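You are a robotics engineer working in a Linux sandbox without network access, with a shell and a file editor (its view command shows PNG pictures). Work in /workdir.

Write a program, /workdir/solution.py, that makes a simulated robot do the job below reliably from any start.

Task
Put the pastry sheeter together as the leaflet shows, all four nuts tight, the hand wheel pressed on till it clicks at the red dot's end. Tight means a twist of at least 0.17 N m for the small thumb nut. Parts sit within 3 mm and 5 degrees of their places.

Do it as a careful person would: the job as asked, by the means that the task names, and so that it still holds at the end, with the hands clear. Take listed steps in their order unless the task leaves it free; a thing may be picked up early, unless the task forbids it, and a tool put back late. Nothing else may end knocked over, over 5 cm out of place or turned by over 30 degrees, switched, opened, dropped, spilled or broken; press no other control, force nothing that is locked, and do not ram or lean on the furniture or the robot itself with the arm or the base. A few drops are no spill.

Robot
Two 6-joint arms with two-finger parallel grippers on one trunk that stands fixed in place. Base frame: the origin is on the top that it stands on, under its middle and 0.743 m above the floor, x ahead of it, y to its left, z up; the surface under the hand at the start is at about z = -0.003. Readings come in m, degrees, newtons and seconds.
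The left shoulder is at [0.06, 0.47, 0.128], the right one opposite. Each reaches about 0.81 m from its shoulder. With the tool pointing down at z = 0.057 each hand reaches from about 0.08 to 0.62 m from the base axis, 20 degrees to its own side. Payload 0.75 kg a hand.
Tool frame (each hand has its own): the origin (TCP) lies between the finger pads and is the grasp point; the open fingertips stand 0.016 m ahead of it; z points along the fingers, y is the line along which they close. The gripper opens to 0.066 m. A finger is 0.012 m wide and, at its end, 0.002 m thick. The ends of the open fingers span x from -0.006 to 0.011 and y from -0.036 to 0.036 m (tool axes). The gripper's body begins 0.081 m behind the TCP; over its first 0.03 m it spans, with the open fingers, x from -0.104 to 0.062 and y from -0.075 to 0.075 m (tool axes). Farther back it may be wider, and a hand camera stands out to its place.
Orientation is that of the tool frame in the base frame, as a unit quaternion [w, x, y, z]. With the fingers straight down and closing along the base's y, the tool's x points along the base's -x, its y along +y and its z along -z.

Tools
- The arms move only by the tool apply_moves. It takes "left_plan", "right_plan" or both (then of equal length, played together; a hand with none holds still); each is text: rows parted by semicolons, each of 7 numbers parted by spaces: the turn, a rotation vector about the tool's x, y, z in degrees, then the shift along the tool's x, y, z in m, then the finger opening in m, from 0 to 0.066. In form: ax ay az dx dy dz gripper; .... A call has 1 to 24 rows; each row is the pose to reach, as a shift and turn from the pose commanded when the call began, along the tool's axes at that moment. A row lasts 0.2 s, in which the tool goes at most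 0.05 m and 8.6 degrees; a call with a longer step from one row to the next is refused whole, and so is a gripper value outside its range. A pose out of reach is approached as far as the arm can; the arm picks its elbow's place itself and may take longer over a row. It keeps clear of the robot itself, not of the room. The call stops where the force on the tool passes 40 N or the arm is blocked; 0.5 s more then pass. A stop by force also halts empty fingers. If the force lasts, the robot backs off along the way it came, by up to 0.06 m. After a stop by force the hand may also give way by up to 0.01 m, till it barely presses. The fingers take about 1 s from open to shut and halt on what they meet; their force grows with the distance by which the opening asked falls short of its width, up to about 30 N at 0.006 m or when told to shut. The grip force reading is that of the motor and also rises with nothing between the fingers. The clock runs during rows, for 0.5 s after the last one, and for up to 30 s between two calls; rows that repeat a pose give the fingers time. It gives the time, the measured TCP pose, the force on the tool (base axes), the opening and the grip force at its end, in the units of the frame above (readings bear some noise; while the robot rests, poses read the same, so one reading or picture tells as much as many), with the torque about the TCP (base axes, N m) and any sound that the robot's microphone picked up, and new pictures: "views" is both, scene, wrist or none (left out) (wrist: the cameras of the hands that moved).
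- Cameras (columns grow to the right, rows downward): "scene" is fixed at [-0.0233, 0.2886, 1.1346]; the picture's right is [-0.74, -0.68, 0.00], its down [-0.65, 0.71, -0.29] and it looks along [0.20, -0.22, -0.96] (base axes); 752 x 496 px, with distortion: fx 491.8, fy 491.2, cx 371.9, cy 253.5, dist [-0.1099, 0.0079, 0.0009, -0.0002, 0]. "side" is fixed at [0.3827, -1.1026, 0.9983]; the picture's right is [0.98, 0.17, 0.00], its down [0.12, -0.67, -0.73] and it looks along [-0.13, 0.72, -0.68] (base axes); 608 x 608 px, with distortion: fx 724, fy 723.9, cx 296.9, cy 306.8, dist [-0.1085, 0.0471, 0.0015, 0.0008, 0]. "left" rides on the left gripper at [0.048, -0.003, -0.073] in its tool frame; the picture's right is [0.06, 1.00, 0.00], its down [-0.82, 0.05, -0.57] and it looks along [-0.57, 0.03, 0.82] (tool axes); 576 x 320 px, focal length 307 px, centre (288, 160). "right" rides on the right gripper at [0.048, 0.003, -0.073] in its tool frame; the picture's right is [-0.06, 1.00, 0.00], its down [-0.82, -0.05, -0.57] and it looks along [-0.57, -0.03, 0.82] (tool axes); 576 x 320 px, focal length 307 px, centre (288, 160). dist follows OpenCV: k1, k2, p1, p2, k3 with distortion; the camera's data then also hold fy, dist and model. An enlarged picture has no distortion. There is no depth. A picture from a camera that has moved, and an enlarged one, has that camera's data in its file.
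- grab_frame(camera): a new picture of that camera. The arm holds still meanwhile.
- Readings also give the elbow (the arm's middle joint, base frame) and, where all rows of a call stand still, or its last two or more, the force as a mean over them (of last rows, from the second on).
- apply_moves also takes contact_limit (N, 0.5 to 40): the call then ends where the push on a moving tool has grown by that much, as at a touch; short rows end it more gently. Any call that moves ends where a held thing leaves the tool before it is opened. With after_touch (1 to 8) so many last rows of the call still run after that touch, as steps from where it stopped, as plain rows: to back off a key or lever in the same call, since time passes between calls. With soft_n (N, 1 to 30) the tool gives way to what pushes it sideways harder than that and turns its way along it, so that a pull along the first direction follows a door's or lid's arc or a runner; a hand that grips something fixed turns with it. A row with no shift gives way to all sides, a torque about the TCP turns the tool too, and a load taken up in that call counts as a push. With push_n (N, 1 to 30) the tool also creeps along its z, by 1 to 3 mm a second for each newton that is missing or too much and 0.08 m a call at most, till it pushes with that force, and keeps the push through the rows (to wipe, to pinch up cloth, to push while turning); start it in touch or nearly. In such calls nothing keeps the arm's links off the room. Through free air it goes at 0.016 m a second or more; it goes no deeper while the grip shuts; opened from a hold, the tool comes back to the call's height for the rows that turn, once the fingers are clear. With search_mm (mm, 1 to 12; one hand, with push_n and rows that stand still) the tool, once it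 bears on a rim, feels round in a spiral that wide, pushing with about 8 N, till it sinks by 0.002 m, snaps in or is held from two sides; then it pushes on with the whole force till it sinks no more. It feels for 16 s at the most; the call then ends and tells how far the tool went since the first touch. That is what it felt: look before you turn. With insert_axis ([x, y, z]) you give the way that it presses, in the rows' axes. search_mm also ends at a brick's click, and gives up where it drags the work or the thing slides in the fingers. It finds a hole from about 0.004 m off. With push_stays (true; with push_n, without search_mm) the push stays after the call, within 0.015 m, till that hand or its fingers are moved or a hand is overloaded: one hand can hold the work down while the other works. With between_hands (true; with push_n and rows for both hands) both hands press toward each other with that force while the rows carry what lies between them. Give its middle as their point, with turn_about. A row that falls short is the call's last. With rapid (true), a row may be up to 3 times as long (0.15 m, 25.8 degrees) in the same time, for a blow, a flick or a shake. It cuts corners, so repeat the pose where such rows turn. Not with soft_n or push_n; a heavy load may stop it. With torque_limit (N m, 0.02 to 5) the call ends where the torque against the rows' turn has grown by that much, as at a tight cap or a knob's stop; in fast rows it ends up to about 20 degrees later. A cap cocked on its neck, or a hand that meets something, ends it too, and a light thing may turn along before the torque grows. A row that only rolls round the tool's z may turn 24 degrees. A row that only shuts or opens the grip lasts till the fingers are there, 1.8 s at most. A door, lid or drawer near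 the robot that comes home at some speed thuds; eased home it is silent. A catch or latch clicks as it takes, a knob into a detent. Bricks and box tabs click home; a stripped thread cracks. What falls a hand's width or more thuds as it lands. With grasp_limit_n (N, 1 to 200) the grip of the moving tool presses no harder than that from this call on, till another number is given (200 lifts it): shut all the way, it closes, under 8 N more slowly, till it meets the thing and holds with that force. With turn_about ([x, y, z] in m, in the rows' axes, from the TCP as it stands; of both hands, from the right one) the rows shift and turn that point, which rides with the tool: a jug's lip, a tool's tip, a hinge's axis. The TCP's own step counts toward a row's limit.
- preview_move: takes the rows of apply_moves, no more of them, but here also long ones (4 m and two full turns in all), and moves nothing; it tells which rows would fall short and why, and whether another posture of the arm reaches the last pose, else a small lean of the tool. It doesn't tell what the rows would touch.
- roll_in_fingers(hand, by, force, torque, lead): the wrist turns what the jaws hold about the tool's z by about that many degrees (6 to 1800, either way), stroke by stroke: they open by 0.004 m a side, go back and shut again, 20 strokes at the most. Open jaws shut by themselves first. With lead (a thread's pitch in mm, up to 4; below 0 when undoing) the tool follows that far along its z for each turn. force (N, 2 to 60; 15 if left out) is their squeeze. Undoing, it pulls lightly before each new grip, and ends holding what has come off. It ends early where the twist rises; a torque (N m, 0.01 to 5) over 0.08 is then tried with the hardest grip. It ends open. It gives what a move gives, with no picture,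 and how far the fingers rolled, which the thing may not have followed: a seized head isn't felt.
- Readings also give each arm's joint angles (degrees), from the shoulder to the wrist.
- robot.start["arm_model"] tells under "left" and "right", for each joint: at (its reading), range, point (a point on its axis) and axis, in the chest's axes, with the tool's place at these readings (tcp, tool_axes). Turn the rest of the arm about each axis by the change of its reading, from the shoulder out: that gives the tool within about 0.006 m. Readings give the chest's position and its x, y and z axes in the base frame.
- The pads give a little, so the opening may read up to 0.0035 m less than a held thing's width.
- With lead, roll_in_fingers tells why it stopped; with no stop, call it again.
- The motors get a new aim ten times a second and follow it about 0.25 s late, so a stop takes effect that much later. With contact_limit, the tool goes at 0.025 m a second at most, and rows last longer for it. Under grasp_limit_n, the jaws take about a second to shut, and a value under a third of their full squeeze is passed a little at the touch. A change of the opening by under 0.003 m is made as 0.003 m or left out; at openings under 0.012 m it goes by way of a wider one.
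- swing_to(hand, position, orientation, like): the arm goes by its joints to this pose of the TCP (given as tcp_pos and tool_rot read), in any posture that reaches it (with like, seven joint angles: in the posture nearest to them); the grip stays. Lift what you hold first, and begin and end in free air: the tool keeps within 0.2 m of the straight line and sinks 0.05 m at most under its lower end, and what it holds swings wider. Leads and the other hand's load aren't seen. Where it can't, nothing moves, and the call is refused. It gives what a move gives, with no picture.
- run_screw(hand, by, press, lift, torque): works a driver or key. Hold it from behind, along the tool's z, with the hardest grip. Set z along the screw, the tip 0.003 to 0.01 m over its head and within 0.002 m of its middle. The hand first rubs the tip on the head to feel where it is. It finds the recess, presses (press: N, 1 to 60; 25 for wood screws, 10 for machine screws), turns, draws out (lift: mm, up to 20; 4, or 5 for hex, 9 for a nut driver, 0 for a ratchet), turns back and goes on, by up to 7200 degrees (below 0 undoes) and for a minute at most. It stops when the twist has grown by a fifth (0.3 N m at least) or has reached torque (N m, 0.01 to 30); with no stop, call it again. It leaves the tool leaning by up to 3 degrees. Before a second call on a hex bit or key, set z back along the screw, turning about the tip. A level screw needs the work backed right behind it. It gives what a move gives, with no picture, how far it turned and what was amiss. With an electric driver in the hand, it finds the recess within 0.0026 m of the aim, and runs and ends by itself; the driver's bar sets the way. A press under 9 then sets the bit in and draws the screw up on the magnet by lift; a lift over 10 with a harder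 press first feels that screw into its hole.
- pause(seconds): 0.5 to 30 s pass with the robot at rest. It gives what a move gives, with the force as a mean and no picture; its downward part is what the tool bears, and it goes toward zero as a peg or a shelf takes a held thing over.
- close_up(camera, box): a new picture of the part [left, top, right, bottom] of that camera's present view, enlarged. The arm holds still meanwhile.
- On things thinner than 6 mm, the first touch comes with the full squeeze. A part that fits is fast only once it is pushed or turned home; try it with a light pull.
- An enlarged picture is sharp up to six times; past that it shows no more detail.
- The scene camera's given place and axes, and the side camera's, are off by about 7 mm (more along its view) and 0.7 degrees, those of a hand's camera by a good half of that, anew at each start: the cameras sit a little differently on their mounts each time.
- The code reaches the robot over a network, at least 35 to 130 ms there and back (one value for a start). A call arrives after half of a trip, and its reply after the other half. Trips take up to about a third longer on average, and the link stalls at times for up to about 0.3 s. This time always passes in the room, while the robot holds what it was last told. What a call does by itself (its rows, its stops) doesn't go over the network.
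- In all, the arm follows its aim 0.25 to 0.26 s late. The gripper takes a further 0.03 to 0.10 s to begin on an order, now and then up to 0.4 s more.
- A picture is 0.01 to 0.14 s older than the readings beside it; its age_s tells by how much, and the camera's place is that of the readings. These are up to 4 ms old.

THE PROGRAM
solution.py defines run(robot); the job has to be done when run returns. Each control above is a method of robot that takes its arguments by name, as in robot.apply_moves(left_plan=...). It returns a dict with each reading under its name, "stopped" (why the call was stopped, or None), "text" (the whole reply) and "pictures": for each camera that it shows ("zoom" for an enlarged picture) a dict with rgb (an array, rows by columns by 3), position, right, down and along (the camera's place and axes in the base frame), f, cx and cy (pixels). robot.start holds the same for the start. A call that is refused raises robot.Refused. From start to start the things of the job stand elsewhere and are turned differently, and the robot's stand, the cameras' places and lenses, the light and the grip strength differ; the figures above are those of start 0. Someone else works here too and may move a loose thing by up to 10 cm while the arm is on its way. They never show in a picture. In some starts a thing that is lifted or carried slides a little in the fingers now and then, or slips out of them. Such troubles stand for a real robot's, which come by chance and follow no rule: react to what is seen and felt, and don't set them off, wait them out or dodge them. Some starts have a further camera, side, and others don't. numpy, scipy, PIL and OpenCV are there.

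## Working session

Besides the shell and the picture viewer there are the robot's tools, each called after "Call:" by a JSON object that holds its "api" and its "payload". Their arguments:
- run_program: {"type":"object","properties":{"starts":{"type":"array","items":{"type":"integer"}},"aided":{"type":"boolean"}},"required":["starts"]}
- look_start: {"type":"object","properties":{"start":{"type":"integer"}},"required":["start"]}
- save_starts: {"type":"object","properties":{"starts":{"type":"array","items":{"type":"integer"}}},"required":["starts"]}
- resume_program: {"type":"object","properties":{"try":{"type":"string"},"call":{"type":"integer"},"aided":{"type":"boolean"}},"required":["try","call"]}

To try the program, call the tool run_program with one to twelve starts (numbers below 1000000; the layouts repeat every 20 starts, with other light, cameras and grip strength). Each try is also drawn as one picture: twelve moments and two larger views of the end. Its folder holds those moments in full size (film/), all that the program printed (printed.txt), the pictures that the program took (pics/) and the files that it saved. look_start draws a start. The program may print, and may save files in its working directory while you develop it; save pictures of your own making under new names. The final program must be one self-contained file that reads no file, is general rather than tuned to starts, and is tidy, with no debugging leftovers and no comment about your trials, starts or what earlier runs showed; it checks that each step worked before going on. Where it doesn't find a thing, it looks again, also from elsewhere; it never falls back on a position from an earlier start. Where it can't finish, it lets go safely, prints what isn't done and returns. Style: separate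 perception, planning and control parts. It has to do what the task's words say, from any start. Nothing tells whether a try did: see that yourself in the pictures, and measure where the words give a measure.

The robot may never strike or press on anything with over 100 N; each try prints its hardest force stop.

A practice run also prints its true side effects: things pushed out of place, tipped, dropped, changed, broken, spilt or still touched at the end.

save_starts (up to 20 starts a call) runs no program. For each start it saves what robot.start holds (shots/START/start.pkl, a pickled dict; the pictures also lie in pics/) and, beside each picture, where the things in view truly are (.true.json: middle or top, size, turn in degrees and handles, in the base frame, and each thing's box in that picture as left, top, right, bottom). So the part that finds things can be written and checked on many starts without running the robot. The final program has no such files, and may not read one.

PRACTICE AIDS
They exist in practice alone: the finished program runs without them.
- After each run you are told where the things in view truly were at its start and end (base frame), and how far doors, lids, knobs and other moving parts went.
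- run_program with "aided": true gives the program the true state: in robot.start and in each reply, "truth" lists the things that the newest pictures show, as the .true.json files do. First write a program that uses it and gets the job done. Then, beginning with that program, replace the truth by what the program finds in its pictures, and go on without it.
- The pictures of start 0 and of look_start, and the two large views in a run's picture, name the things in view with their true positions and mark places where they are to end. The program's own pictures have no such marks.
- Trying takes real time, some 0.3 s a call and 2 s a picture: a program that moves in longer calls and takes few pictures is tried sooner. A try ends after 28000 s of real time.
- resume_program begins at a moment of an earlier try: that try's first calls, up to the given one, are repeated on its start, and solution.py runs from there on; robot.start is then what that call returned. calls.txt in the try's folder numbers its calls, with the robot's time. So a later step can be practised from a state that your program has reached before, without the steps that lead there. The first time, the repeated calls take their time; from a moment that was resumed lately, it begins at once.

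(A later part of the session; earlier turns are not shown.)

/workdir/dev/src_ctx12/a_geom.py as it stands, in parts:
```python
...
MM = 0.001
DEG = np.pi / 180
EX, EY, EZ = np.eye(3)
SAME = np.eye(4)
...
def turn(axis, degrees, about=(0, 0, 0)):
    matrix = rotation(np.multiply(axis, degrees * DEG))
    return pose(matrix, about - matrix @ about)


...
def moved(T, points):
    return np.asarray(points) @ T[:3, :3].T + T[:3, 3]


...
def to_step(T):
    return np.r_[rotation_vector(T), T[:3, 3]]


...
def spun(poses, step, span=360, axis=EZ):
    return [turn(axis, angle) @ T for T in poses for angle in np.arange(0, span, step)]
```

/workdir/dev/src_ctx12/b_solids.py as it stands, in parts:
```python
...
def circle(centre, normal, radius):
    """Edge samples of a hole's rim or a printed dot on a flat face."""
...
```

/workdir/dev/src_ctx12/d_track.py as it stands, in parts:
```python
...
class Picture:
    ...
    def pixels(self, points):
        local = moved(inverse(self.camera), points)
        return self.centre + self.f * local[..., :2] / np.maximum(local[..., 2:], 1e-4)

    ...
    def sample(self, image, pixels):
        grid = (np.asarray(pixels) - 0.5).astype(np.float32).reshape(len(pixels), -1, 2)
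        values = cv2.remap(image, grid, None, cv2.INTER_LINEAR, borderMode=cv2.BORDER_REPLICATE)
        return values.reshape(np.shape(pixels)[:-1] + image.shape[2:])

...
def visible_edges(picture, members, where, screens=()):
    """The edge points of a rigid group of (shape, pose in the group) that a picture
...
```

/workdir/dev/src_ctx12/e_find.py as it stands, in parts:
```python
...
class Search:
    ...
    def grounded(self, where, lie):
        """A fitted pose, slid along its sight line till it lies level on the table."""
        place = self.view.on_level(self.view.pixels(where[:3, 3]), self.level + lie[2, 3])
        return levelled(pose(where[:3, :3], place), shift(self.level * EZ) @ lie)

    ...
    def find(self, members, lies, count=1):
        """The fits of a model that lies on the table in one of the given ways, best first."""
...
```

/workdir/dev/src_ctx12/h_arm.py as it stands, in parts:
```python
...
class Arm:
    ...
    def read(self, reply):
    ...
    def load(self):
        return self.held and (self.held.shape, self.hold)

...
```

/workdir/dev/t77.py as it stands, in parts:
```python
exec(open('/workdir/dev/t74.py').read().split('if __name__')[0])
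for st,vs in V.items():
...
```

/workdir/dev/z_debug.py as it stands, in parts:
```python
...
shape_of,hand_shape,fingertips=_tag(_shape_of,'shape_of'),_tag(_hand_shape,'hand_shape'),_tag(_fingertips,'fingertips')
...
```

View /workdir/dev/m.png

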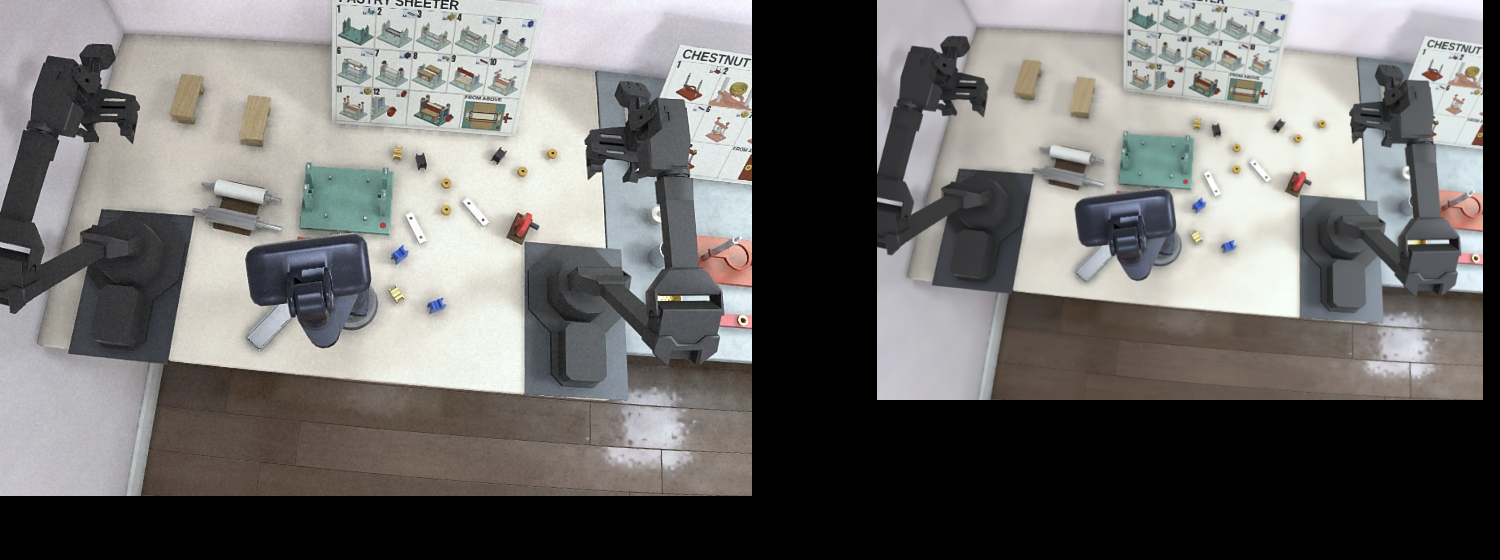

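```bash
cd /workdir && sed -n 84,192p src/e_find.py; grep -n "def overview" -A14 src/f_eyes.py; grep -l "find_with_size(.leaflet" dev/*.py
```

```text
LARGE = 0.12    # the frame and the leaflet have a greater radius than this, the parts a smaller one


class Search:
    """Looks for things in a plan view; what has been found is ruled out for the next."""

    def __init__(self, view, level):
        self.view, self.level, self.shades = view, level, hues(view)
        self.grain = (view.camera[2, 3] - level) / view.f
        self.taken = ~view.seen

    def rule_out(self, shape, where):
        """The stands and the frame's plate are spared, as a part may have fallen onto them."""
        self.taken |= silhouette(self.view, shape, where, set(shape.colours) - {"brown", "plate"}) > 0

    def share_hidden(self, point):
        """How much of the table round a point could not be searched."""
        offsets = np.array(list(itertools.product(*[np.linspace(-0.1, 0.1, 9)] * 2, [0])))
        pixels = self.view.pixels(point + offsets)
        columns, rows = pixels[self.view.holds(pixels)].astype(int).T
        return 1 - np.count_nonzero(~self.taken[rows, columns]) / len(pixels)

    def share_in_view(self, shape, where):
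        return self.view.holds(self.view.pixels(moved(where, shape.edges[::5, :3]))).mean()

    def presence(self, colour, cell, reach):
        """For each cell of pixels, whether there is something of this colour within so many cells."""
        shades = cv2.blur(self.shades, (3, 3))[cell // 2::cell, cell // 2::cell]
        like = likeness(shades, colour) * ~self.taken[cell // 2::cell, cell // 2::cell]
        like = cv2.dilate(like, np.ones((2 * reach + 1,) * 2, np.uint8))
        return (like > 0.08) * like ** 0.12

    def laid_at(self, shape, lie, pixel):
        middle = moved(lie, shape.middle)
        return shift(self.view.on_level(pixel, self.level + middle[2]) - middle) @ lie

    def grounded(self, where, lie):
        """A fitted pose, slid along its sight line till it lies level on the table."""
        place = self.view.on_level(self.view.pixels(where[:3, 3]), self.level + lie[2, 3])
        return levelled(pose(where[:3, :3], place), shift(self.level * EZ) @ lie)

    def rough_poses(self, members, lies, count):
        """Slides the drawing of each way to lie over the view, piece by piece, as the
        perspective changes from one piece to the next."""
        view, shape = self.view, members[0][0]
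        cell = int(np.clip(round(shape.radius / self.grain / 15), 2, 10))
        height = np.ptp(moved(lies[0], np.vstack(shape.corners))[:, 2])
        steps = int(np.clip(2 * view.f * self.grain / height, 12, 50))
        field = np.pad(view.edge_field(cell), ((0, 0), (steps, steps), (steps, steps)))
        presence = np.pad(self.presence(shape.colours[0], cell, 12 if shape.radius > LARGE else 2), steps)
        scores, ways = np.zeros(presence.shape), np.zeros(presence.shape, int)
        unsearched = presence > 0
        while unsearched.any():
            density = cv2.blur(unsearched.astype(np.float32), (2 * steps + 1,) * 2)
            density += 0.01 * cv2.blur(density, (steps | 1,) * 2)
            column, row = cv2.minMaxLoc(density[steps:-steps, steps:-steps])[3]
            piece = np.s_[row:row + 2 * steps + 1, column:column + 2 * steps + 1]
            for way, lie in enumerate(lies):
                where = self.laid_at(shape, lie, cell * (np.array([column, row]) + 0.5))
                points, tangents, rim = visible_edges(view, members, where)
                pixels, normals = drawn(view, where, points, tangents)
                keep = thinned(pixels, normals, 2 * cell)
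                worth = worth_of(normals[keep], rim[keep])
                local = slide(field, cell, steps, pixels[keep], normals[keep], worth)
                local *= presence[piece] * self.share_in_view(shape, where)
                ways[piece][local > scores[piece]] = way
                scores[piece] = np.maximum(scores[piece], local)
            unsearched[piece] = False
        for _ in range(count):
            _, score, _, peak = cv2.minMaxLoc(scores)
            if score > 0:
                cv2.circle(scores, peak, 4, 0, -1)
                yield self.laid_at(shape, lies[ways[peak[::-1]]], cell * (np.array(peak) - steps + 0.5))

    def find(self, members, lies, count=1):
        """The fits of a model that lies on the table in one of the given ways, best first."""
        shape, fits = members[0][0], []
        reaches, covers = ((12, 6, 3, 2), members[1:]) if shape.radius > LARGE else ((6, 4, 3, 2), [])
        for where in self.rough_poses(members, lies, 5 + 5 * count):
            doubt = carried(pose(where[:3, :3].T), spread((1, 1, 5), 4)) + depth_doubt(self.view, where)
            fit = fit_edges([self.view], members, where, doubt, reaches=reaches)
            covered = silhouette(self.view, shape, fit.where) > 0
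            if covered.any() and self.taken[covered].mean() < 0.5:
                fit.score *= colour_agreement(self.view, self.shades, shape, fit.where,
                                              [(cover, fit.where @ T, 0.0) for cover, T in covers])
                fit.score *= self.share_in_view(shape, fit.where)
                fits.append(fit)
        kept = []
        for fit in sorted(fits, key=lambda fit: -fit.score):
            pixel = self.view.pixels(moved(fit.where, shape.middle))
            if all(np.linalg.norm(pixel - other) * self.grain > 0.6 * shape.radius for _, other in kept):
                kept.append((fit, pixel))
        return [fit for fit, _ in kept]

    def find_with_size(self, kind, lies):
        """Finds a thing of unknown size; gives the score, the size and the pose.

        A model that fits above or below the table is too small or too large by as much."""
        fits = [(fit, size) for size in (0.94, 1.0, 1.06)
                for fit in self.find([(shape_of(kind, size), SAME)], lies, 0)]
        if not fits:
            return 0.0, None, None
        fit, size = max(fits, key=lambda entry: entry[0].score)
        eye = self.view.camera[:3, 3]
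        growth = (eye[2] - self.level) / (eye[2] - fit.where[2, 3])
        place = eye + growth * (fit.where[:3, 3] - eye)
        return fit.score, round(size * growth, 3), shift(place) @ turn(EZ, heading(fit.where[:3, 0]))


111:    def overview(self, name="scene"):
112-        """A search of the table as a fixed camera sees it, the robot itself ruled out."""
113-        wide = self.whole(name)
114-        wide.camera = self.corrections[name] @ wide.told
115-        pictures = [wide]
116-        for corner in itertools.product((0, 0.32, 0.64), repeat=2):
117-            grid = wide.size * (corner + np.array(list(itertools.product(np.linspace(0, 0.36, 6), repeat=2))))
118-            if (np.abs(wide.on_level(grid, 0)[:, :2] - (0.31, 0)) < (0.41, 0.58)).all(1).any():
119-                pictures.append(self.enlarged(name, wide, grid[0], grid[-1]))
120-        return self.search(plan_view(pictures, *self.TABLE, self.world.level))
121-
122-    def survey(self, arm, point):
123-        """The same for the table round a point, as a hand's camera sees it."""
124-        return self.search(plan_view([self.hand_picture(arm)], *(point[:2, None] + (-0.17, 0.17)), self.world.level))
125-
dev/solution_066.py
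dev/t13.py
```

```bash
cd /workdir && sed -i 's/s.tool=parking_pose(h)$/s.tool=parking_pose(h); s.joints=joints_for(h,s.tool)/' dev/t80.py && time OMP_NUM_THREADS=1 OPENBLAS_NUM_THREADS=1 FROM=56 timeout 560 python3 dev/t80.py 2>&1 | tail -24
```

```text
L2 64.82:0.50 0.94 425,-124,1 | 66.122:0.53 1.01 449,-114,2 | 67.122:0.52 1.01 449,-114,2 | 67.82:0.54 1.06 538,-130,1 | 
L14 64.94:0.48 0.99 527,-111,-5 | 
 4.201334126000001
real	0m17.906s
user	0m28.824s
sys	0m0.572s
```

```bash
cd /workdir && sed -i "s#os.path.exists(d+'/pics/010_scene.png')#glob.glob(d+'/pics/01[0-3]_scene.png') and len(glob.glob(d+'/pics/00*'))>12#" dev/t80.py && time OMP_NUM_THREADS=1 OPENBLAS_NUM_THREADS=1 FROM=48 timeout 570 python3 dev/t80.py 2>&1 | tail -24; grep -n "^def plan_view" -A22 src/e_find.py; grep -n "^def colour_agreement" -A16 src/e_find.py; python3 -c "
import json
for s in (2,14):
    print([t for t in json.load(open(f'shots/{s}/pics/000_scene.true.json'))['things'] if 'leaf' in t['name']])"
```

```text
L2 64.82:0.50 0.94 425,-124,1 | 66.122:0.53 1.01 449,-114,2 | 67.122:0.52 1.01 449,-114,2 | 67.82:0.54 1.06 538,-130,1 | 
L11 55.71:0.57 1.00 487,-57,-1 | 
L12 55.72:0.56 1.06 505,-153,-7 | 
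L13 55.73:0.61 0.98 493,-176,-4 | 
L14 64.94:0.48 0.99 527,-111,-5 | 
 4.261254145874999
1:def plan_view(pictures, xs, ys, level, grain=0.8 * MM):
2-    """Joins a picture and enlargements of it into one that looks straight down on
3-    this part of the table, with the given size of a pixel."""
4-    eye = pictures[0].camera[:3, 3]
5-    size = int((ys[1] - ys[0]) / grain), int((xs[1] - xs[0]) / grain)
6-    view = dict(position=eye, right=-EY, down=-EX, along=-EZ, f=(eye[2] - level) / grain,
7-                cx=(ys[1] - eye[1]) / grain, cy=(xs[1] - eye[0]) / grain)
8-    to_rays = np.array([[0, -1, view["cy"] - 0.5], [-1, 0, view["cx"] - 0.5], [0, 0, -view["f"]]])
9-    joined = seen = None
10-    for picture in pictures:
11-        lens = np.c_[picture.f * np.eye(3, 2), np.r_[picture.centre - 0.5, 1]]
12-        warp = lens @ picture.camera[:3, :3].T @ to_rays
13-        layer = cv2.warpPerspective(picture.rgb, warp, size, borderMode=cv2.BORDER_REPLICATE,
14-                                    flags=cv2.INTER_CUBIC | cv2.WARP_INVERSE_MAP).astype(np.float32)
15-        inside = cv2.warpPerspective(np.ones(picture.rgb.shape[:2], np.uint8), warp, size,
16-                                     flags=cv2.INTER_NEAREST | cv2.WARP_INVERSE_MAP) > 0
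17-        if joined is None:
18-            joined, seen = layer, inside
19-        elif (inside & seen).any():
20-            inside &= seen
21-            old, new = (cv2.blur((image + 8) * inside[..., None], (121, 121))[inside]
22-                        for image in (joined, layer))
23-            joined[inside] = layer[inside] * old / new
78:def colour_agreement(picture, shades, shape, where, screens=()):
79-    """From 0 to 1: has the picture the shape's main colour where the shape stands?"""
80-    shade = main_shade(picture, shades, shape, where, screens)
81-    return float(likeness(np.array(shade), shape.colours[0]) ** 0.12) if shade else 0.0
82-
83-
84-LARGE = 0.12    # the frame and the leaflet have a greater radius than this, the parts a smaller one
85-
86-
87-class Search:
88-    """Looks for things in a plan view; what has been found is ruled out for the next."""
89-
90-    def __init__(self, view, level):
91-        self.view, self.level, self.shades = view, level, hues(view)
92-        self.grain = (view.camera[2, 3] - level) / view.f
93-        self.taken = ~view.seen
94-
[]
[]
real	0m24.034s
user	0m46.174s
sys	0m0.673s
```

```bash
cd /workdir && for d in runs/066_start12[0-3]; do ls $d/pics | grep scene.png | tr '\n' ' '; echo; done; sed -i "s#glob.glob(d+'/pics/01\[0-3\]_scene.png') and len(glob.glob(d+'/pics/00\*'))>12#glob.glob(d+'/pics/01[0-3]_scene.png')+glob.glob(d+'/pics/00[7-9]_scene.png') and 'swing_to' in open(d+'/calls.txt').read(300)#" dev/t80.py && time OMP_NUM_THREADS=1 OPENBLAS_NUM_THREADS=1 FROM=40 timeout 570 python3 dev/t80.py 2>&1 | tail -24
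```

```text
000_scene.png 009_scene.png 075_scene.png 095_scene.png 212_scene.png 
000_scene.png 009_scene.png 073_scene.png 093_scene.png 
000_scene.png 010_scene.png 070_scene.png 090_scene.png 
000_scene.png 009_scene.png 073_scene.png 091_scene.png 
Traceback (most recent call last):
  File "/workdir/dev/t80.py", line 31, in <module>
    with Pool(os.cpu_count()) as P: report(P.map(one,runs(),1))
                                                     ~~~~^^
  File "/workdir/dev/t80.py", line 18, in runs
    def runs(): return sorted([d for d in glob.glob('runs/0[456]*') if int(d[5:8])>=int(os.environ.get('FROM',50)) and glob.glob(d+'/pics/01[0-3]_scene.png')+glob.glob(d+'/pics/00[7-9]_scene.png') and 'swing_to' in open(d+'/calls.txt').read(300)],key=lambda d:(int(d.split('start')[1])%20,d))
                                                                                                                                                                                                                       ~~~~^^^^^^^^^^^^^^^^
FileNotFoundError: [Errno 2] No such file or directory: 'runs/054_start54/calls.txt'
real	0m0.512s
user	0m0.432s
sys	0m0.070s
```

```bash
cd /workdir && sed -i "s#and 'swing_to' in open#and os.path.exists(d+'/calls.txt') and 'swing_to' in open#" dev/t80.py && time OMP_NUM_THREADS=1 OPENBLAS_NUM_THREADS=1 FROM=48 timeout 570 python3 dev/t80.py 2>&1 | tail -24 | sed 's/0\././g'
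```

```text
L0 51.40:.54 .95 585,-86,1 | 54.60:.57 .93 501,-59,2 | 57.80:.42 .98 482,-95,-0 | 66.120:.47 .92 465,-56,1 | 67.120:.47 .92 465,-56,1 | 
L1 51.41:.54 .94 524,-124,-3 | 56.61:.40 1.05 570,-121,-3 | 58.41:.54 .94 524,-124,-3 | 64.81:.55 .99 514,-118,-4 | 66.121:.63 1.00 544,-110,-5 | 67.121:.64 1.00 544,-110,-5 | 
L2 51.42:.49 1.00 423,-120,2 | 56.62:.46 1.00 423,-113,1 | 64.82:.50 .94 425,-124,1 | 66.122:.53 1.01 449,-114,2 | 67.122:.52 1.01 449,-114,2 | 67.82:.54 1.06 538,-130,1 | 
L3 51.43:.60 .94 537,-80,-0 | 56.63:.61 .95 542,-85,0 | 58.83:.42 .98 552,-85,-2 | 64.103:.54 .94 543,-50,-0 | 66.123:.60 .94 532,-72,1 | 67.103:.54 .94 543,-50,-0 | 
L4 51.44:.53 .95 502,-75,3 | 56.64:.63 .95 487,-91,2 | 58.44:.53 .95 502,-75,3 | 66.124:.43 .99 489,-116,2 | 
L5 51.45:.62 .95 420,-202,-6 | 56.65:.67 .95 396,-219,-6 | 58.45:.62 .95 420,-202,-6 | 66.125:.43 .99 408,-197,-4 | 67.125:.43 .95 411,-193,-7 | 67.65:.67 .95 396,-219,-6 | 
L6 54.46:.48 1.05 468,-57,-6 | 56.66:.58 1.00 467,-70,-5 | 64.86:.59 1.00 471,-75,-6 | 66.126:.46 .99 487,-83,-6 | 
L7 54.47:.51 .95 492,-123,-1 | 56.67:.60 .99 498,-105,-2 | 66.127:.50 1.00 471,-88,-1 | 
L8 54.48:.61 1.00 530,-122,-2 | 55.68:.56 1.00 520,-129,-1 | 57.88:.64 .93 509,-127,-2 | 58.68:.56 1.00 520,-129,-1 | 64.108:.43 1.00 528,-144,-4 | 66.128:.57 .94 544,-106,-2 | 
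L9 54.49:.51 .94 493,-92,4 | 55.69:.61 1.05 508,-98,3 | 57.89:.54 1.05 516,-85,2 | 58.49:.51 .94 493,-92,4 | 58.69:.60 1.05 508,-98,3 | 64.109:.59 1.04 501,-95,5 | 66.129:.59 1.06 508,-97,3 | 
L10 54.50:.59 1.04 491,-133,-3 | 56.70:.63 1.04 485,-122,-3 | 58.50:.59 1.04 491,-133,-3 | 
L11 55.71:.57 1.00 487,-57,-1 | 57.91:.48 1.07 591,-43,-1 | 58.91:.48 1.07 591,-43,-1 | 64.111:.45 1.00 473,-81,-0 | 67.111:.44 1.00 473,-81,-0 | 
L12 54.52:.55 1.05 493,-151,-6 | 55.72:.56 1.06 505,-153,-7 | 57.72:.56 1.06 505,-153,-6 | 57.92:.54 1.00 492,-152,-6 | 
L13 54.53:.53 .99 481,-162,-4 | 55.73:.61 .98 493,-176,-4 | 64.93:.57 .99 508,-159,-4 | 
L14 55.74:.62 .99 502,-97,-3 | 64.94:.48 .99 527,-111,-5 | 
L15 54.55:.46 1.00 460,-116,-6 | 56.75:.66 .99 481,-143,-5 | 
L16 51.36:.49 1.04 499,-138,-1 | 55.56:.57 1.01 523,-144,-0 | 57.76:.56 1.01 514,-137,-2 | 
L17 51.37:.63 .93 517,-81,-6 | 55.57:.59 .94 520,-89,-6 | 56.57:.59 .94 520,-89,-6 | 57.77:.60 .93 526,-80,-7 | 58.37:.63 .93 517,-81,-6 | 
L18 51.38:.58 1.06 536,-74,1 | 55.58:.58 1.05 529,-82,-0 | 57.78:.61 1.01 543,-67,0 | 
L19 51.39:.45 1.00 509,-142,-7 | 55.59:.51 .99 525,-148,-5 | 57.79:.46 .94 506,-132,-7 | 64.99:.47 .94 521,-144,-8 | 
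 4.224760149356321
real	4m14.401s
user	8m12.682s
sys	0m4.814s
```

```bash
cd /workdir && cat > dev/t81.py <<'E'
exec(open('/workdir/dev/t80.py').read().split("if __name__")[0])
ims=[]
for a in sys.argv[1:]:
    r,st=a.split('.'); s=search_of(f'runs/0{r}_start{st}')
    fits=[(fit,size) for size in (0.94,1,1.06) for fit in s.find([(shape_of('leaflet',size),SAME)],spun([turn(EZ,-15)],1.5,30),0)]
    print(a,' | '.join(f"{f.score:.2f} {z} {(s.grounded(f.where,SAME)[:2,3]*1000).round()}" for f,z in fits if f.score>0.2))
    f,z=max(fits,key=lambda e:e[0].score); p,t,rim=visible_edges(s.view,[(shape_of('leaflet',z),SAME)],f.where); im=s.view.rgb.copy()
    for q in s.view.pixels(moved(f.where,p)): cv2.circle(im,tuple(q.astype(int)),2,(255,0,255),-1)
    ims.append(cv2.resize(im[:750,350:1400],None,fx=.72,fy=.72,interpolation=cv2.INTER_AREA))
cv2.imwrite('dev/m.png',np.vstack([np.hstack(ims[i:i+2]) for i in range(0,len(ims),2)])[...,::-1])
E
python3 dev/t81.py 67.82 58.91 51.40 56.61
```

```text
67.82 0.50 0.94 [ 425. -124.] | 0.23 0.94 [ 150. -105.] | 0.46 1 [ 538. -131.] | 0.54 1.06 [ 538. -130.]
58.91 0.41 0.94 [489. -35.] | 0.48 1 [470. -34.] | 0.48 1.06 [591. -43.]
51.40 0.54 0.94 [585. -86.] | 0.27 1 [479. -90.] | 0.31 1.06 [486. -30.]
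56.61 0.36 0.94 [ 522. -123.] | 0.22 0.94 [ 525. -289.] | 0.35 1 [ 513. -293.] | 0.34 1 [ 521. -125.] | 0.40 1.06 [ 570. -121.] | 0.22 1.06 [534. 138.]
```

View /workdir/dev/m.png

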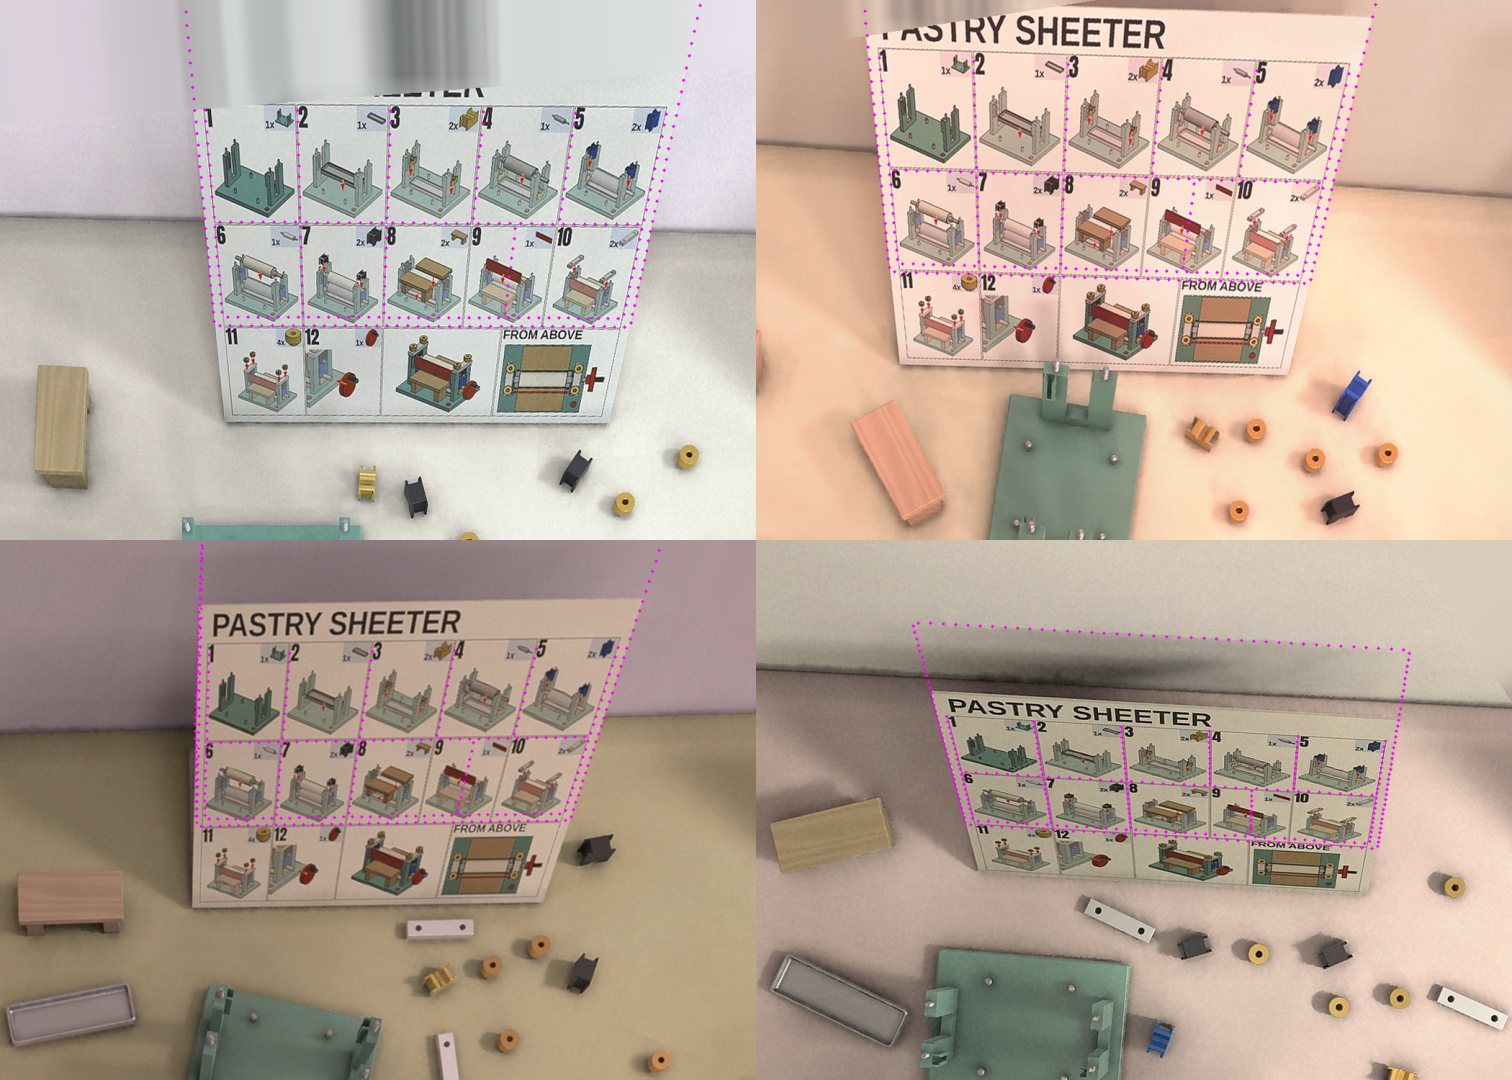

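```bash
cd /workdir && cat > dev/t82.py <<'E'
exec(open('/workdir/dev/t80.py').read().split("if __name__")[0])
from scipy.signal import find_peaks
from scipy.ndimage import median_filter
seen={}
for d in runs(): seen[d.split('start')[1]]=d
def keep(d):
    s=search_of(d); v=s.view; name=d[6:8]+'.'+d.split('start')[1]
    pickle.dump((v.rgb,v.f,v.centre,v.camera,v.seen,s.taken),open(f'/tmp/leaf/{name}.pkl','wb'))
os.makedirs('/tmp/leaf',exist_ok=True)
with Pool(2) as P: P.map(keep,list(seen.values()))
for a in sys.argv[1:]:
    r,st=a.split('.'); s=search_of(f'runs/0{r}_start{st}')
    f,z=max([(fit,size) for size in (0.94,1,1.06) for fit in s.find([(shape_of('leaflet',size),SAME)],spun([turn(EZ,-15)],1.5,30),0)],key=lambda e:e[0].score)
    up=np.array([0.53,0,0.848]); hs=np.arange(-20,330,.5); ys=np.arange(-235,235,.5)
    I=s.view.sample(s.view.rgb.astype(np.float32).mean(2),s.view.pixels(moved(f.where,z*MM*(hs[:,None,None]*up+ys[None,:,None]*EY))))
    def lines(p,x): q=median_filter(p,15)-p; return x[find_peaks(q,height=.3*q.max(),distance=8)[0]]
    p=np.median(I[:,np.abs(ys)<200],1); g=np.abs(np.gradient(median_filter(p,9)))
    print(a,z,(to_step(f.where)[:3]/DEG).round(1),'h',lines(p,hs),'edges',hs[np.argmax(g*(hs<5))],hs[np.argmax(g*(hs>285))],'\n   y0',lines(np.median(I[(hs>12)&(hs<85)],0),ys),'y2',lines(np.median(I[(hs>100)&(hs<250)],0),ys))
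E
OMP_NUM_THREADS=1 FROM=48 python3 dev/t82.py 56.65 56.75 66.121 57.88 56.70 56.64; ls /tmp/leaf | wc -l
```

```text
56.65 0.94 [-0.7  0.5 -6. ] h [  6.5  50.5  75.5  91.  176.5 262.5 299.5] edges 0.0 298.0 
   y0 [-208.  -161.5 -109.   -83.5  -50.    41.5  124.   154.   180.5  188.   208.5  219. ] y2 [-210.  -185.5 -143.5 -128.   -43.5  -16.    40.5   58.   125.5  146.   152.   208. ]
56.75 1 [ 0.4  2.7 -4.9] h [ -1.    6.5  91.  179.  265.5] edges 0.0 298.0 
   y0 [-205.5 -158.5 -106.5  -81.   -48.5   42.   146.5  153.5  187.   207.   217.5] y2 [-141.  -125.5 -107.5  -42.    41.    59.   126.   142.5  146.5  152.   207.5]
66.121 1 [-1.  -0.1 -4.8] h [  1.5  88.  177.5 265. ] edges -5.5 298.0 
   y0 [-207.  -161.  -109.   -90.   -84.   -54.    41.5  109.   153.   187.5  207.5] y2 [-209.  -125.5  -42.    41.5   59.   124.   142.5  151.5  208.5]
57.88 0.94 [-1.1 -3.5 -2.4] h [ -1.    8.  105.  202.5 297. ] edges 0.5 297.0 
   y0 [-217.5 -188.5 -168.5 -114.   -94.   -88.   -56.5  -52.    43.5  153.5  162.5  190.   197.5  219.   230. ] y2 [-217.  -130.5  -44.5   44.   131.5  218. ]
56.70 1.06 [-0.5  0.7 -3.5] h [  6.5  51.   92.  178.5 265. ] edges 0.0 298.0 
   y0 [-200.5 -155.  -103.5  -79.   -49.5  -45.5   44.   125.5  147.5  188.5  208.5] y2 [-202.5 -121.   -38.5   44.5   62.   127.   153.   208.5]
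56.64 0.94 [-1.   1.8  1.6] h [ -8.5  -0.5  87.5 177.  265.5] edges -7.0 298.0 
   y0 [-206.5 -179.  -160.5 -108.5  -89.5  -83.5  -53.5  -36.    41.5  109.5  124.   144.   153.5  187.5  208. ] y2 [-208.  -142.  -126.  -107.5  -42.5  -25.    41.5  125.5  142.   146.5  152.   208.5]
68
```

```bash
cd /workdir; wc -l src/*; cat src/e_find.py; grep -n "leaflet" src/*.py
```

```text
   129 src/a_geom.py
   190 src/b_solids.py
   163 src/c_parts.py
   101 src/c_qarm.py
   253 src/c_rkit.py
   302 src/d_track.py
   192 src/e_find.py
   102 src/f_calib.py
   409 src/f_eyes.py
   531 src/g_plan.py
   209 src/h_arm.py
   425 src/i_hand.py
   353 src/k_job.py
  3359 total
def plan_view(pictures, xs, ys, level, grain=0.8 * MM):
    """Joins a picture and enlargements of it into one that looks straight down on
    this part of the table, with the given size of a pixel."""
    eye = pictures[0].camera[:3, 3]
    size = int((ys[1] - ys[0]) / grain), int((xs[1] - xs[0]) / grain)
    view = dict(position=eye, right=-EY, down=-EX, along=-EZ, f=(eye[2] - level) / grain,
                cx=(ys[1] - eye[1]) / grain, cy=(xs[1] - eye[0]) / grain)
    to_rays = np.array([[0, -1, view["cy"] - 0.5], [-1, 0, view["cx"] - 0.5], [0, 0, -view["f"]]])
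    joined = seen = None
    for picture in pictures:
        lens = np.c_[picture.f * np.eye(3, 2), np.r_[picture.centre - 0.5, 1]]
        warp = lens @ picture.camera[:3, :3].T @ to_rays
        layer = cv2.warpPerspective(picture.rgb, warp, size, borderMode=cv2.BORDER_REPLICATE,
                                    flags=cv2.INTER_CUBIC | cv2.WARP_INVERSE_MAP).astype(np.float32)
        inside = cv2.warpPerspective(np.ones(picture.rgb.shape[:2], np.uint8), warp, size,
                                     flags=cv2.INTER_NEAREST | cv2.WARP_INVERSE_MAP) > 0
        if joined is None:
            joined, seen = layer, inside
        elif (inside & seen).any():
            inside &= seen
            old, new = (cv2.blur((image + 8) * inside[..., None], (121, 121))[inside]
                        for image in (joined, layer))
            joined[inside] = layer[inside] * old / new
    joined[~seen] = cv2.blur(joined, (61, 61))[~seen]
    result = Picture(dict(view, rgb=np.clip(joined, 0, 255)))
    result.seen = seen
    return result


# Colours against the table's, as logarithms of brightness, red to green and green
# to blue: the usual value, then how far it may stray.
HUE_AXES = np.array([[1 / 3, 1, 0], [1 / 3, -1, 1], [1 / 3, 0, -1]], np.float32)
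COLOURS = {
    "black": ((-1.1, -0.01, -0.06), (0.35, 0.08, 0.09)),
    "steel": ((-0.05, -0.03, -0.085), (0.35, 0.06, 0.07)),
    "white": ((0.08, 0, -0.05), (0.18, 0.06, 0.07)),
    "wood": ((-0.25, 0.1, 0.13), (0.25, 0.07, 0.1)),
    "brass": ((-0.3, 0.13, 0.42), (0.3, 0.11, 0.17)),
    "plate": ((-0.25, -0.28, -0.01), (0.3, 0.11, 0.09)),
    "blue": ((-0.77, -0.3, -0.5), (0.35, 0.22, 0.2)),
    "red": ((-0.7, 0.75, 0.03), (0.35, 0.3, 0.2)),
    "brown": ((-1.0, 0.13, 0.02), (0.35, 0.1, 0.1)),
}


def hues(picture):
    """Each pixel's colour against that of the table, which fills most of a picture."""
    logs = np.log(picture.rgb + np.float32(10)) @ HUE_AXES
    some = logs[::4, ::4][picture.seen[::4, ::4]]
    return logs - np.median(some[some[:, 0] >= np.quantile(some[:, 0], 0.4)], 0)


def likeness(values, colour):
    usual, stray = COLOURS[colour]
    return np.exp(-0.5 * (((values - usual) / stray) ** 2).sum(-1))


def silhouette(picture, shape, where, colours=None):
    mask = np.zeros(picture.rgb.shape[:2], np.uint8)
    for corners, own in zip(shape.corners, shape.colours):
        corners = moved(where, corners)
        if (colours is None or own in colours) and moved(inverse(picture.camera), corners)[:, 2].min() > 0.01:
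            cv2.fillConvexPoly(mask, cv2.convexHull(picture.pixels(corners).astype(np.int32)), 1)
    return mask


def main_shade(picture, shades, shape, where, screens):
    """What the picture shows where the shape has its main colour; nothing if that is out of sight."""
    cells = np.argwhere(cv2.erode(silhouette(picture, shape, where, shape.colours[:1]), None))
    cells, eye = cells[::len(cells) // 1500 + 1], picture.camera[:3, 3]
    depth = moved(inverse(picture.camera) @ where, shape.corners[0].mean(0))[2]
    for screen, T, grown in screens:
        points, back = eye + depth * picture.rays(cells[:, ::-1] + 0.5), inverse(T)
        cells = cells[~screen.hides(moved(back, points), moved(back, eye), grown)]
    return np.median(shades[tuple(cells.T)], 0).tolist() if len(cells) >= 20 else []


def colour_agreement(picture, shades, shape, where, screens=()):
    """From 0 to 1: has the picture the shape's main colour where the shape stands?"""
    shade = main_shade(picture, shades, shape, where, screens)
    return float(likeness(np.array(shade), shape.colours[0]) ** 0.12) if shade else 0.0


LARGE = 0.12    # the frame and the leaflet have a greater radius than this, the parts a smaller one


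class Search:
    """Looks for things in a plan view; what has been found is ruled out for the next."""

    def __init__(self, view, level):
        self.view, self.level, self.shades = view, level, hues(view)
        self.grain = (view.camera[2, 3] - level) / view.f
        self.taken = ~view.seen

    def rule_out(self, shape, where):
        """The stands and the frame's plate are spared, as a part may have fallen onto them."""
        self.taken |= silhouette(self.view, shape, where, set(shape.colours) - {"brown", "plate"}) > 0

    def share_hidden(self, point):
        """How much of the table round a point could not be searched."""
        offsets = np.array(list(itertools.product(*[np.linspace(-0.1, 0.1, 9)] * 2, [0])))
        pixels = self.view.pixels(point + offsets)
        columns, rows = pixels[self.view.holds(pixels)].astype(int).T
        return 1 - np.count_nonzero(~self.taken[rows, columns]) / len(pixels)

    def share_in_view(self, shape, where):
        return self.view.holds(self.view.pixels(moved(where, shape.edges[::5, :3]))).mean()

    def presence(self, colour, cell, reach):
        """For each cell of pixels, whether there is something of this colour within so many cells."""
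        shades = cv2.blur(self.shades, (3, 3))[cell // 2::cell, cell // 2::cell]
        like = likeness(shades, colour) * ~self.taken[cell // 2::cell, cell // 2::cell]
        like = cv2.dilate(like, np.ones((2 * reach + 1,) * 2, np.uint8))
        return (like > 0.08) * like ** 0.12

    def laid_at(self, shape, lie, pixel):
        middle = moved(lie, shape.middle)
        return shift(self.view.on_level(pixel, self.level + middle[2]) - middle) @ lie

    def grounded(self, where, lie):
        """A fitted pose, slid along its sight line till it lies level on the table."""
        place = self.view.on_level(self.view.pixels(where[:3, 3]), self.level + lie[2, 3])
        return levelled(pose(where[:3, :3], place), shift(self.level * EZ) @ lie)

    def rough_poses(self, members, lies, count):
        """Slides the drawing of each way to lie over the view, piece by piece, as the
        perspective changes from one piece to the next."""
        view, shape = self.view, members[0][0]
        cell = int(np.clip(round(shape.radius / self.grain / 15), 2, 10))
        height = np.ptp(moved(lies[0], np.vstack(shape.corners))[:, 2])
        steps = int(np.clip(2 * view.f * self.grain / height, 12, 50))
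        field = np.pad(view.edge_field(cell), ((0, 0), (steps, steps), (steps, steps)))
        presence = np.pad(self.presence(shape.colours[0], cell, 12 if shape.radius > LARGE else 2), steps)
        scores, ways = np.zeros(presence.shape), np.zeros(presence.shape, int)
        unsearched = presence > 0
        while unsearched.any():
            density = cv2.blur(unsearched.astype(np.float32), (2 * steps + 1,) * 2)
            density += 0.01 * cv2.blur(density, (steps | 1,) * 2)
            column, row = cv2.minMaxLoc(density[steps:-steps, steps:-steps])[3]
            piece = np.s_[row:row + 2 * steps + 1, column:column + 2 * steps + 1]
            for way, lie in enumerate(lies):
                where = self.laid_at(shape, lie, cell * (np.array([column, row]) + 0.5))
                points, tangents, rim = visible_edges(view, members, where)
                pixels, normals = drawn(view, where, points, tangents)
                keep = thinned(pixels, normals, 2 * cell)
                worth = worth_of(normals[keep], rim[keep])
                local = slide(field, cell, steps, pixels[keep], normals[keep], worth)
                local *= presence[piece] * self.share_in_view(shape, where)
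                ways[piece][local > scores[piece]] = way
                scores[piece] = np.maximum(scores[piece], local)
            unsearched[piece] = False
        for _ in range(count):
            _, score, _, peak = cv2.minMaxLoc(scores)
            if score > 0:
                cv2.circle(scores, peak, 4, 0, -1)
                yield self.laid_at(shape, lies[ways[peak[::-1]]], cell * (np.array(peak) - steps + 0.5))

    def find(self, members, lies, count=1):
        """The fits of a model that lies on the table in one of the given ways, best first."""
        shape, fits = members[0][0], []
        reaches, covers = ((12, 6, 3, 2), members[1:]) if shape.radius > LARGE else ((6, 4, 3, 2), [])
        for where in self.rough_poses(members, lies, 5 + 5 * count):
            doubt = carried(pose(where[:3, :3].T), spread((1, 1, 5), 4)) + depth_doubt(self.view, where)
            fit = fit_edges([self.view], members, where, doubt, reaches=reaches)
            covered = silhouette(self.view, shape, fit.where) > 0
            if covered.any() and self.taken[covered].mean() < 0.5:
                fit.score *= colour_agreement(self.view, self.shades, shape, fit.where,
                                              [(cover, fit.where @ T, 0.0) for cover, T in covers])
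                fit.score *= self.share_in_view(shape, fit.where)
                fits.append(fit)
        kept = []
        for fit in sorted(fits, key=lambda fit: -fit.score):
            pixel = self.view.pixels(moved(fit.where, shape.middle))
            if all(np.linalg.norm(pixel - other) * self.grain > 0.6 * shape.radius for _, other in kept):
                kept.append((fit, pixel))
        return [fit for fit, _ in kept]

    def find_with_size(self, kind, lies):
        """Finds a thing of unknown size; gives the score, the size and the pose.

        A model that fits above or below the table is too small or too large by as much."""
        fits = [(fit, size) for size in (0.94, 1.0, 1.06)
                for fit in self.find([(shape_of(kind, size), SAME)], lies, 0)]
        if not fits:
            return 0.0, None, None
        fit, size = max(fits, key=lambda entry: entry[0].score)
        eye = self.view.camera[:3, 3]
        growth = (eye[2] - self.level) / (eye[2] - fit.where[2, 3])
        place = eye + growth * (fit.where[:3, 3] - eye)
        return fit.score, round(size * growth, 3), shift(place) @ turn(EZ, heading(fit.where[:3, 0]))


src/c_parts.py:101:def leaflet_solids():
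src/c_parts.py:102:    """The leaflet leans back along x; the lower part of its printed grid serves as marks."""
src/c_parts.py:129:    "leaflet": leaflet_solids,
src/c_rkit.py:102:# In the order of the leaflet.
src/c_rkit.py:203:        self.kit = self.frame = self.leaflet = None
src/c_rkit.py:248:                  for thing in self.loose + self.stands + [self.leaflet] if thing not in (but, None)]
src/e_find.py:84:LARGE = 0.12    # the frame and the leaflet have a greater radius than this, the parts a smaller one
src/f_eyes.py:136:        """Finds the leaflet and the frame, and from that the kit's size, roughly."""
src/f_eyes.py:140:            score, size, where = search.find_with_size("leaflet", spun([turn(EZ, -15)], 1.5, 30))
src/f_eyes.py:142:                world.leaflet = Thing("leaflet", shape_of("leaflet", size), where, 10)
src/f_eyes.py:143:                search.rule_out(world.leaflet.shape, where)
src/g_plan.py:266:        self.brushing = np.array([max(map(self.leaflet_cost, self.way @ T)) for T in self.ways_round])
src/g_plan.py:268:    def leaflet_cost(self, where):
src/g_plan.py:269:        leaflet, berth = self.world.leaflet, 10 * MM
src/g_plan.py:270:        free = self.thing.shape.gap_to(leaflet.shape, inverse(where) @ leaflet.where, berth) if leaflet else berth
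src/k_job.py:53:        search, leaflet = self.overview(), self.world.leaflet
src/k_job.py:54:        if leaflet:
src/k_job.py:55:            leaflet.where, leaflet.doubt = search.grounded(self.eyes.corrections["scene"] @ leaflet.where, SAME), 6.0
src/k_job.py:56:            self.world.outward[0] = leaflet.where[:3, 0]
src/k_job.py:57:            self.world.extent[0] = leaflet.where[:3, 0] @ leaflet.where[:3, 3] + 0.195
src/k_job.py:118:        if world.leaflet:
src/k_job.py:119:            search.rule_out(world.leaflet.shape, world.leaflet.where)
```

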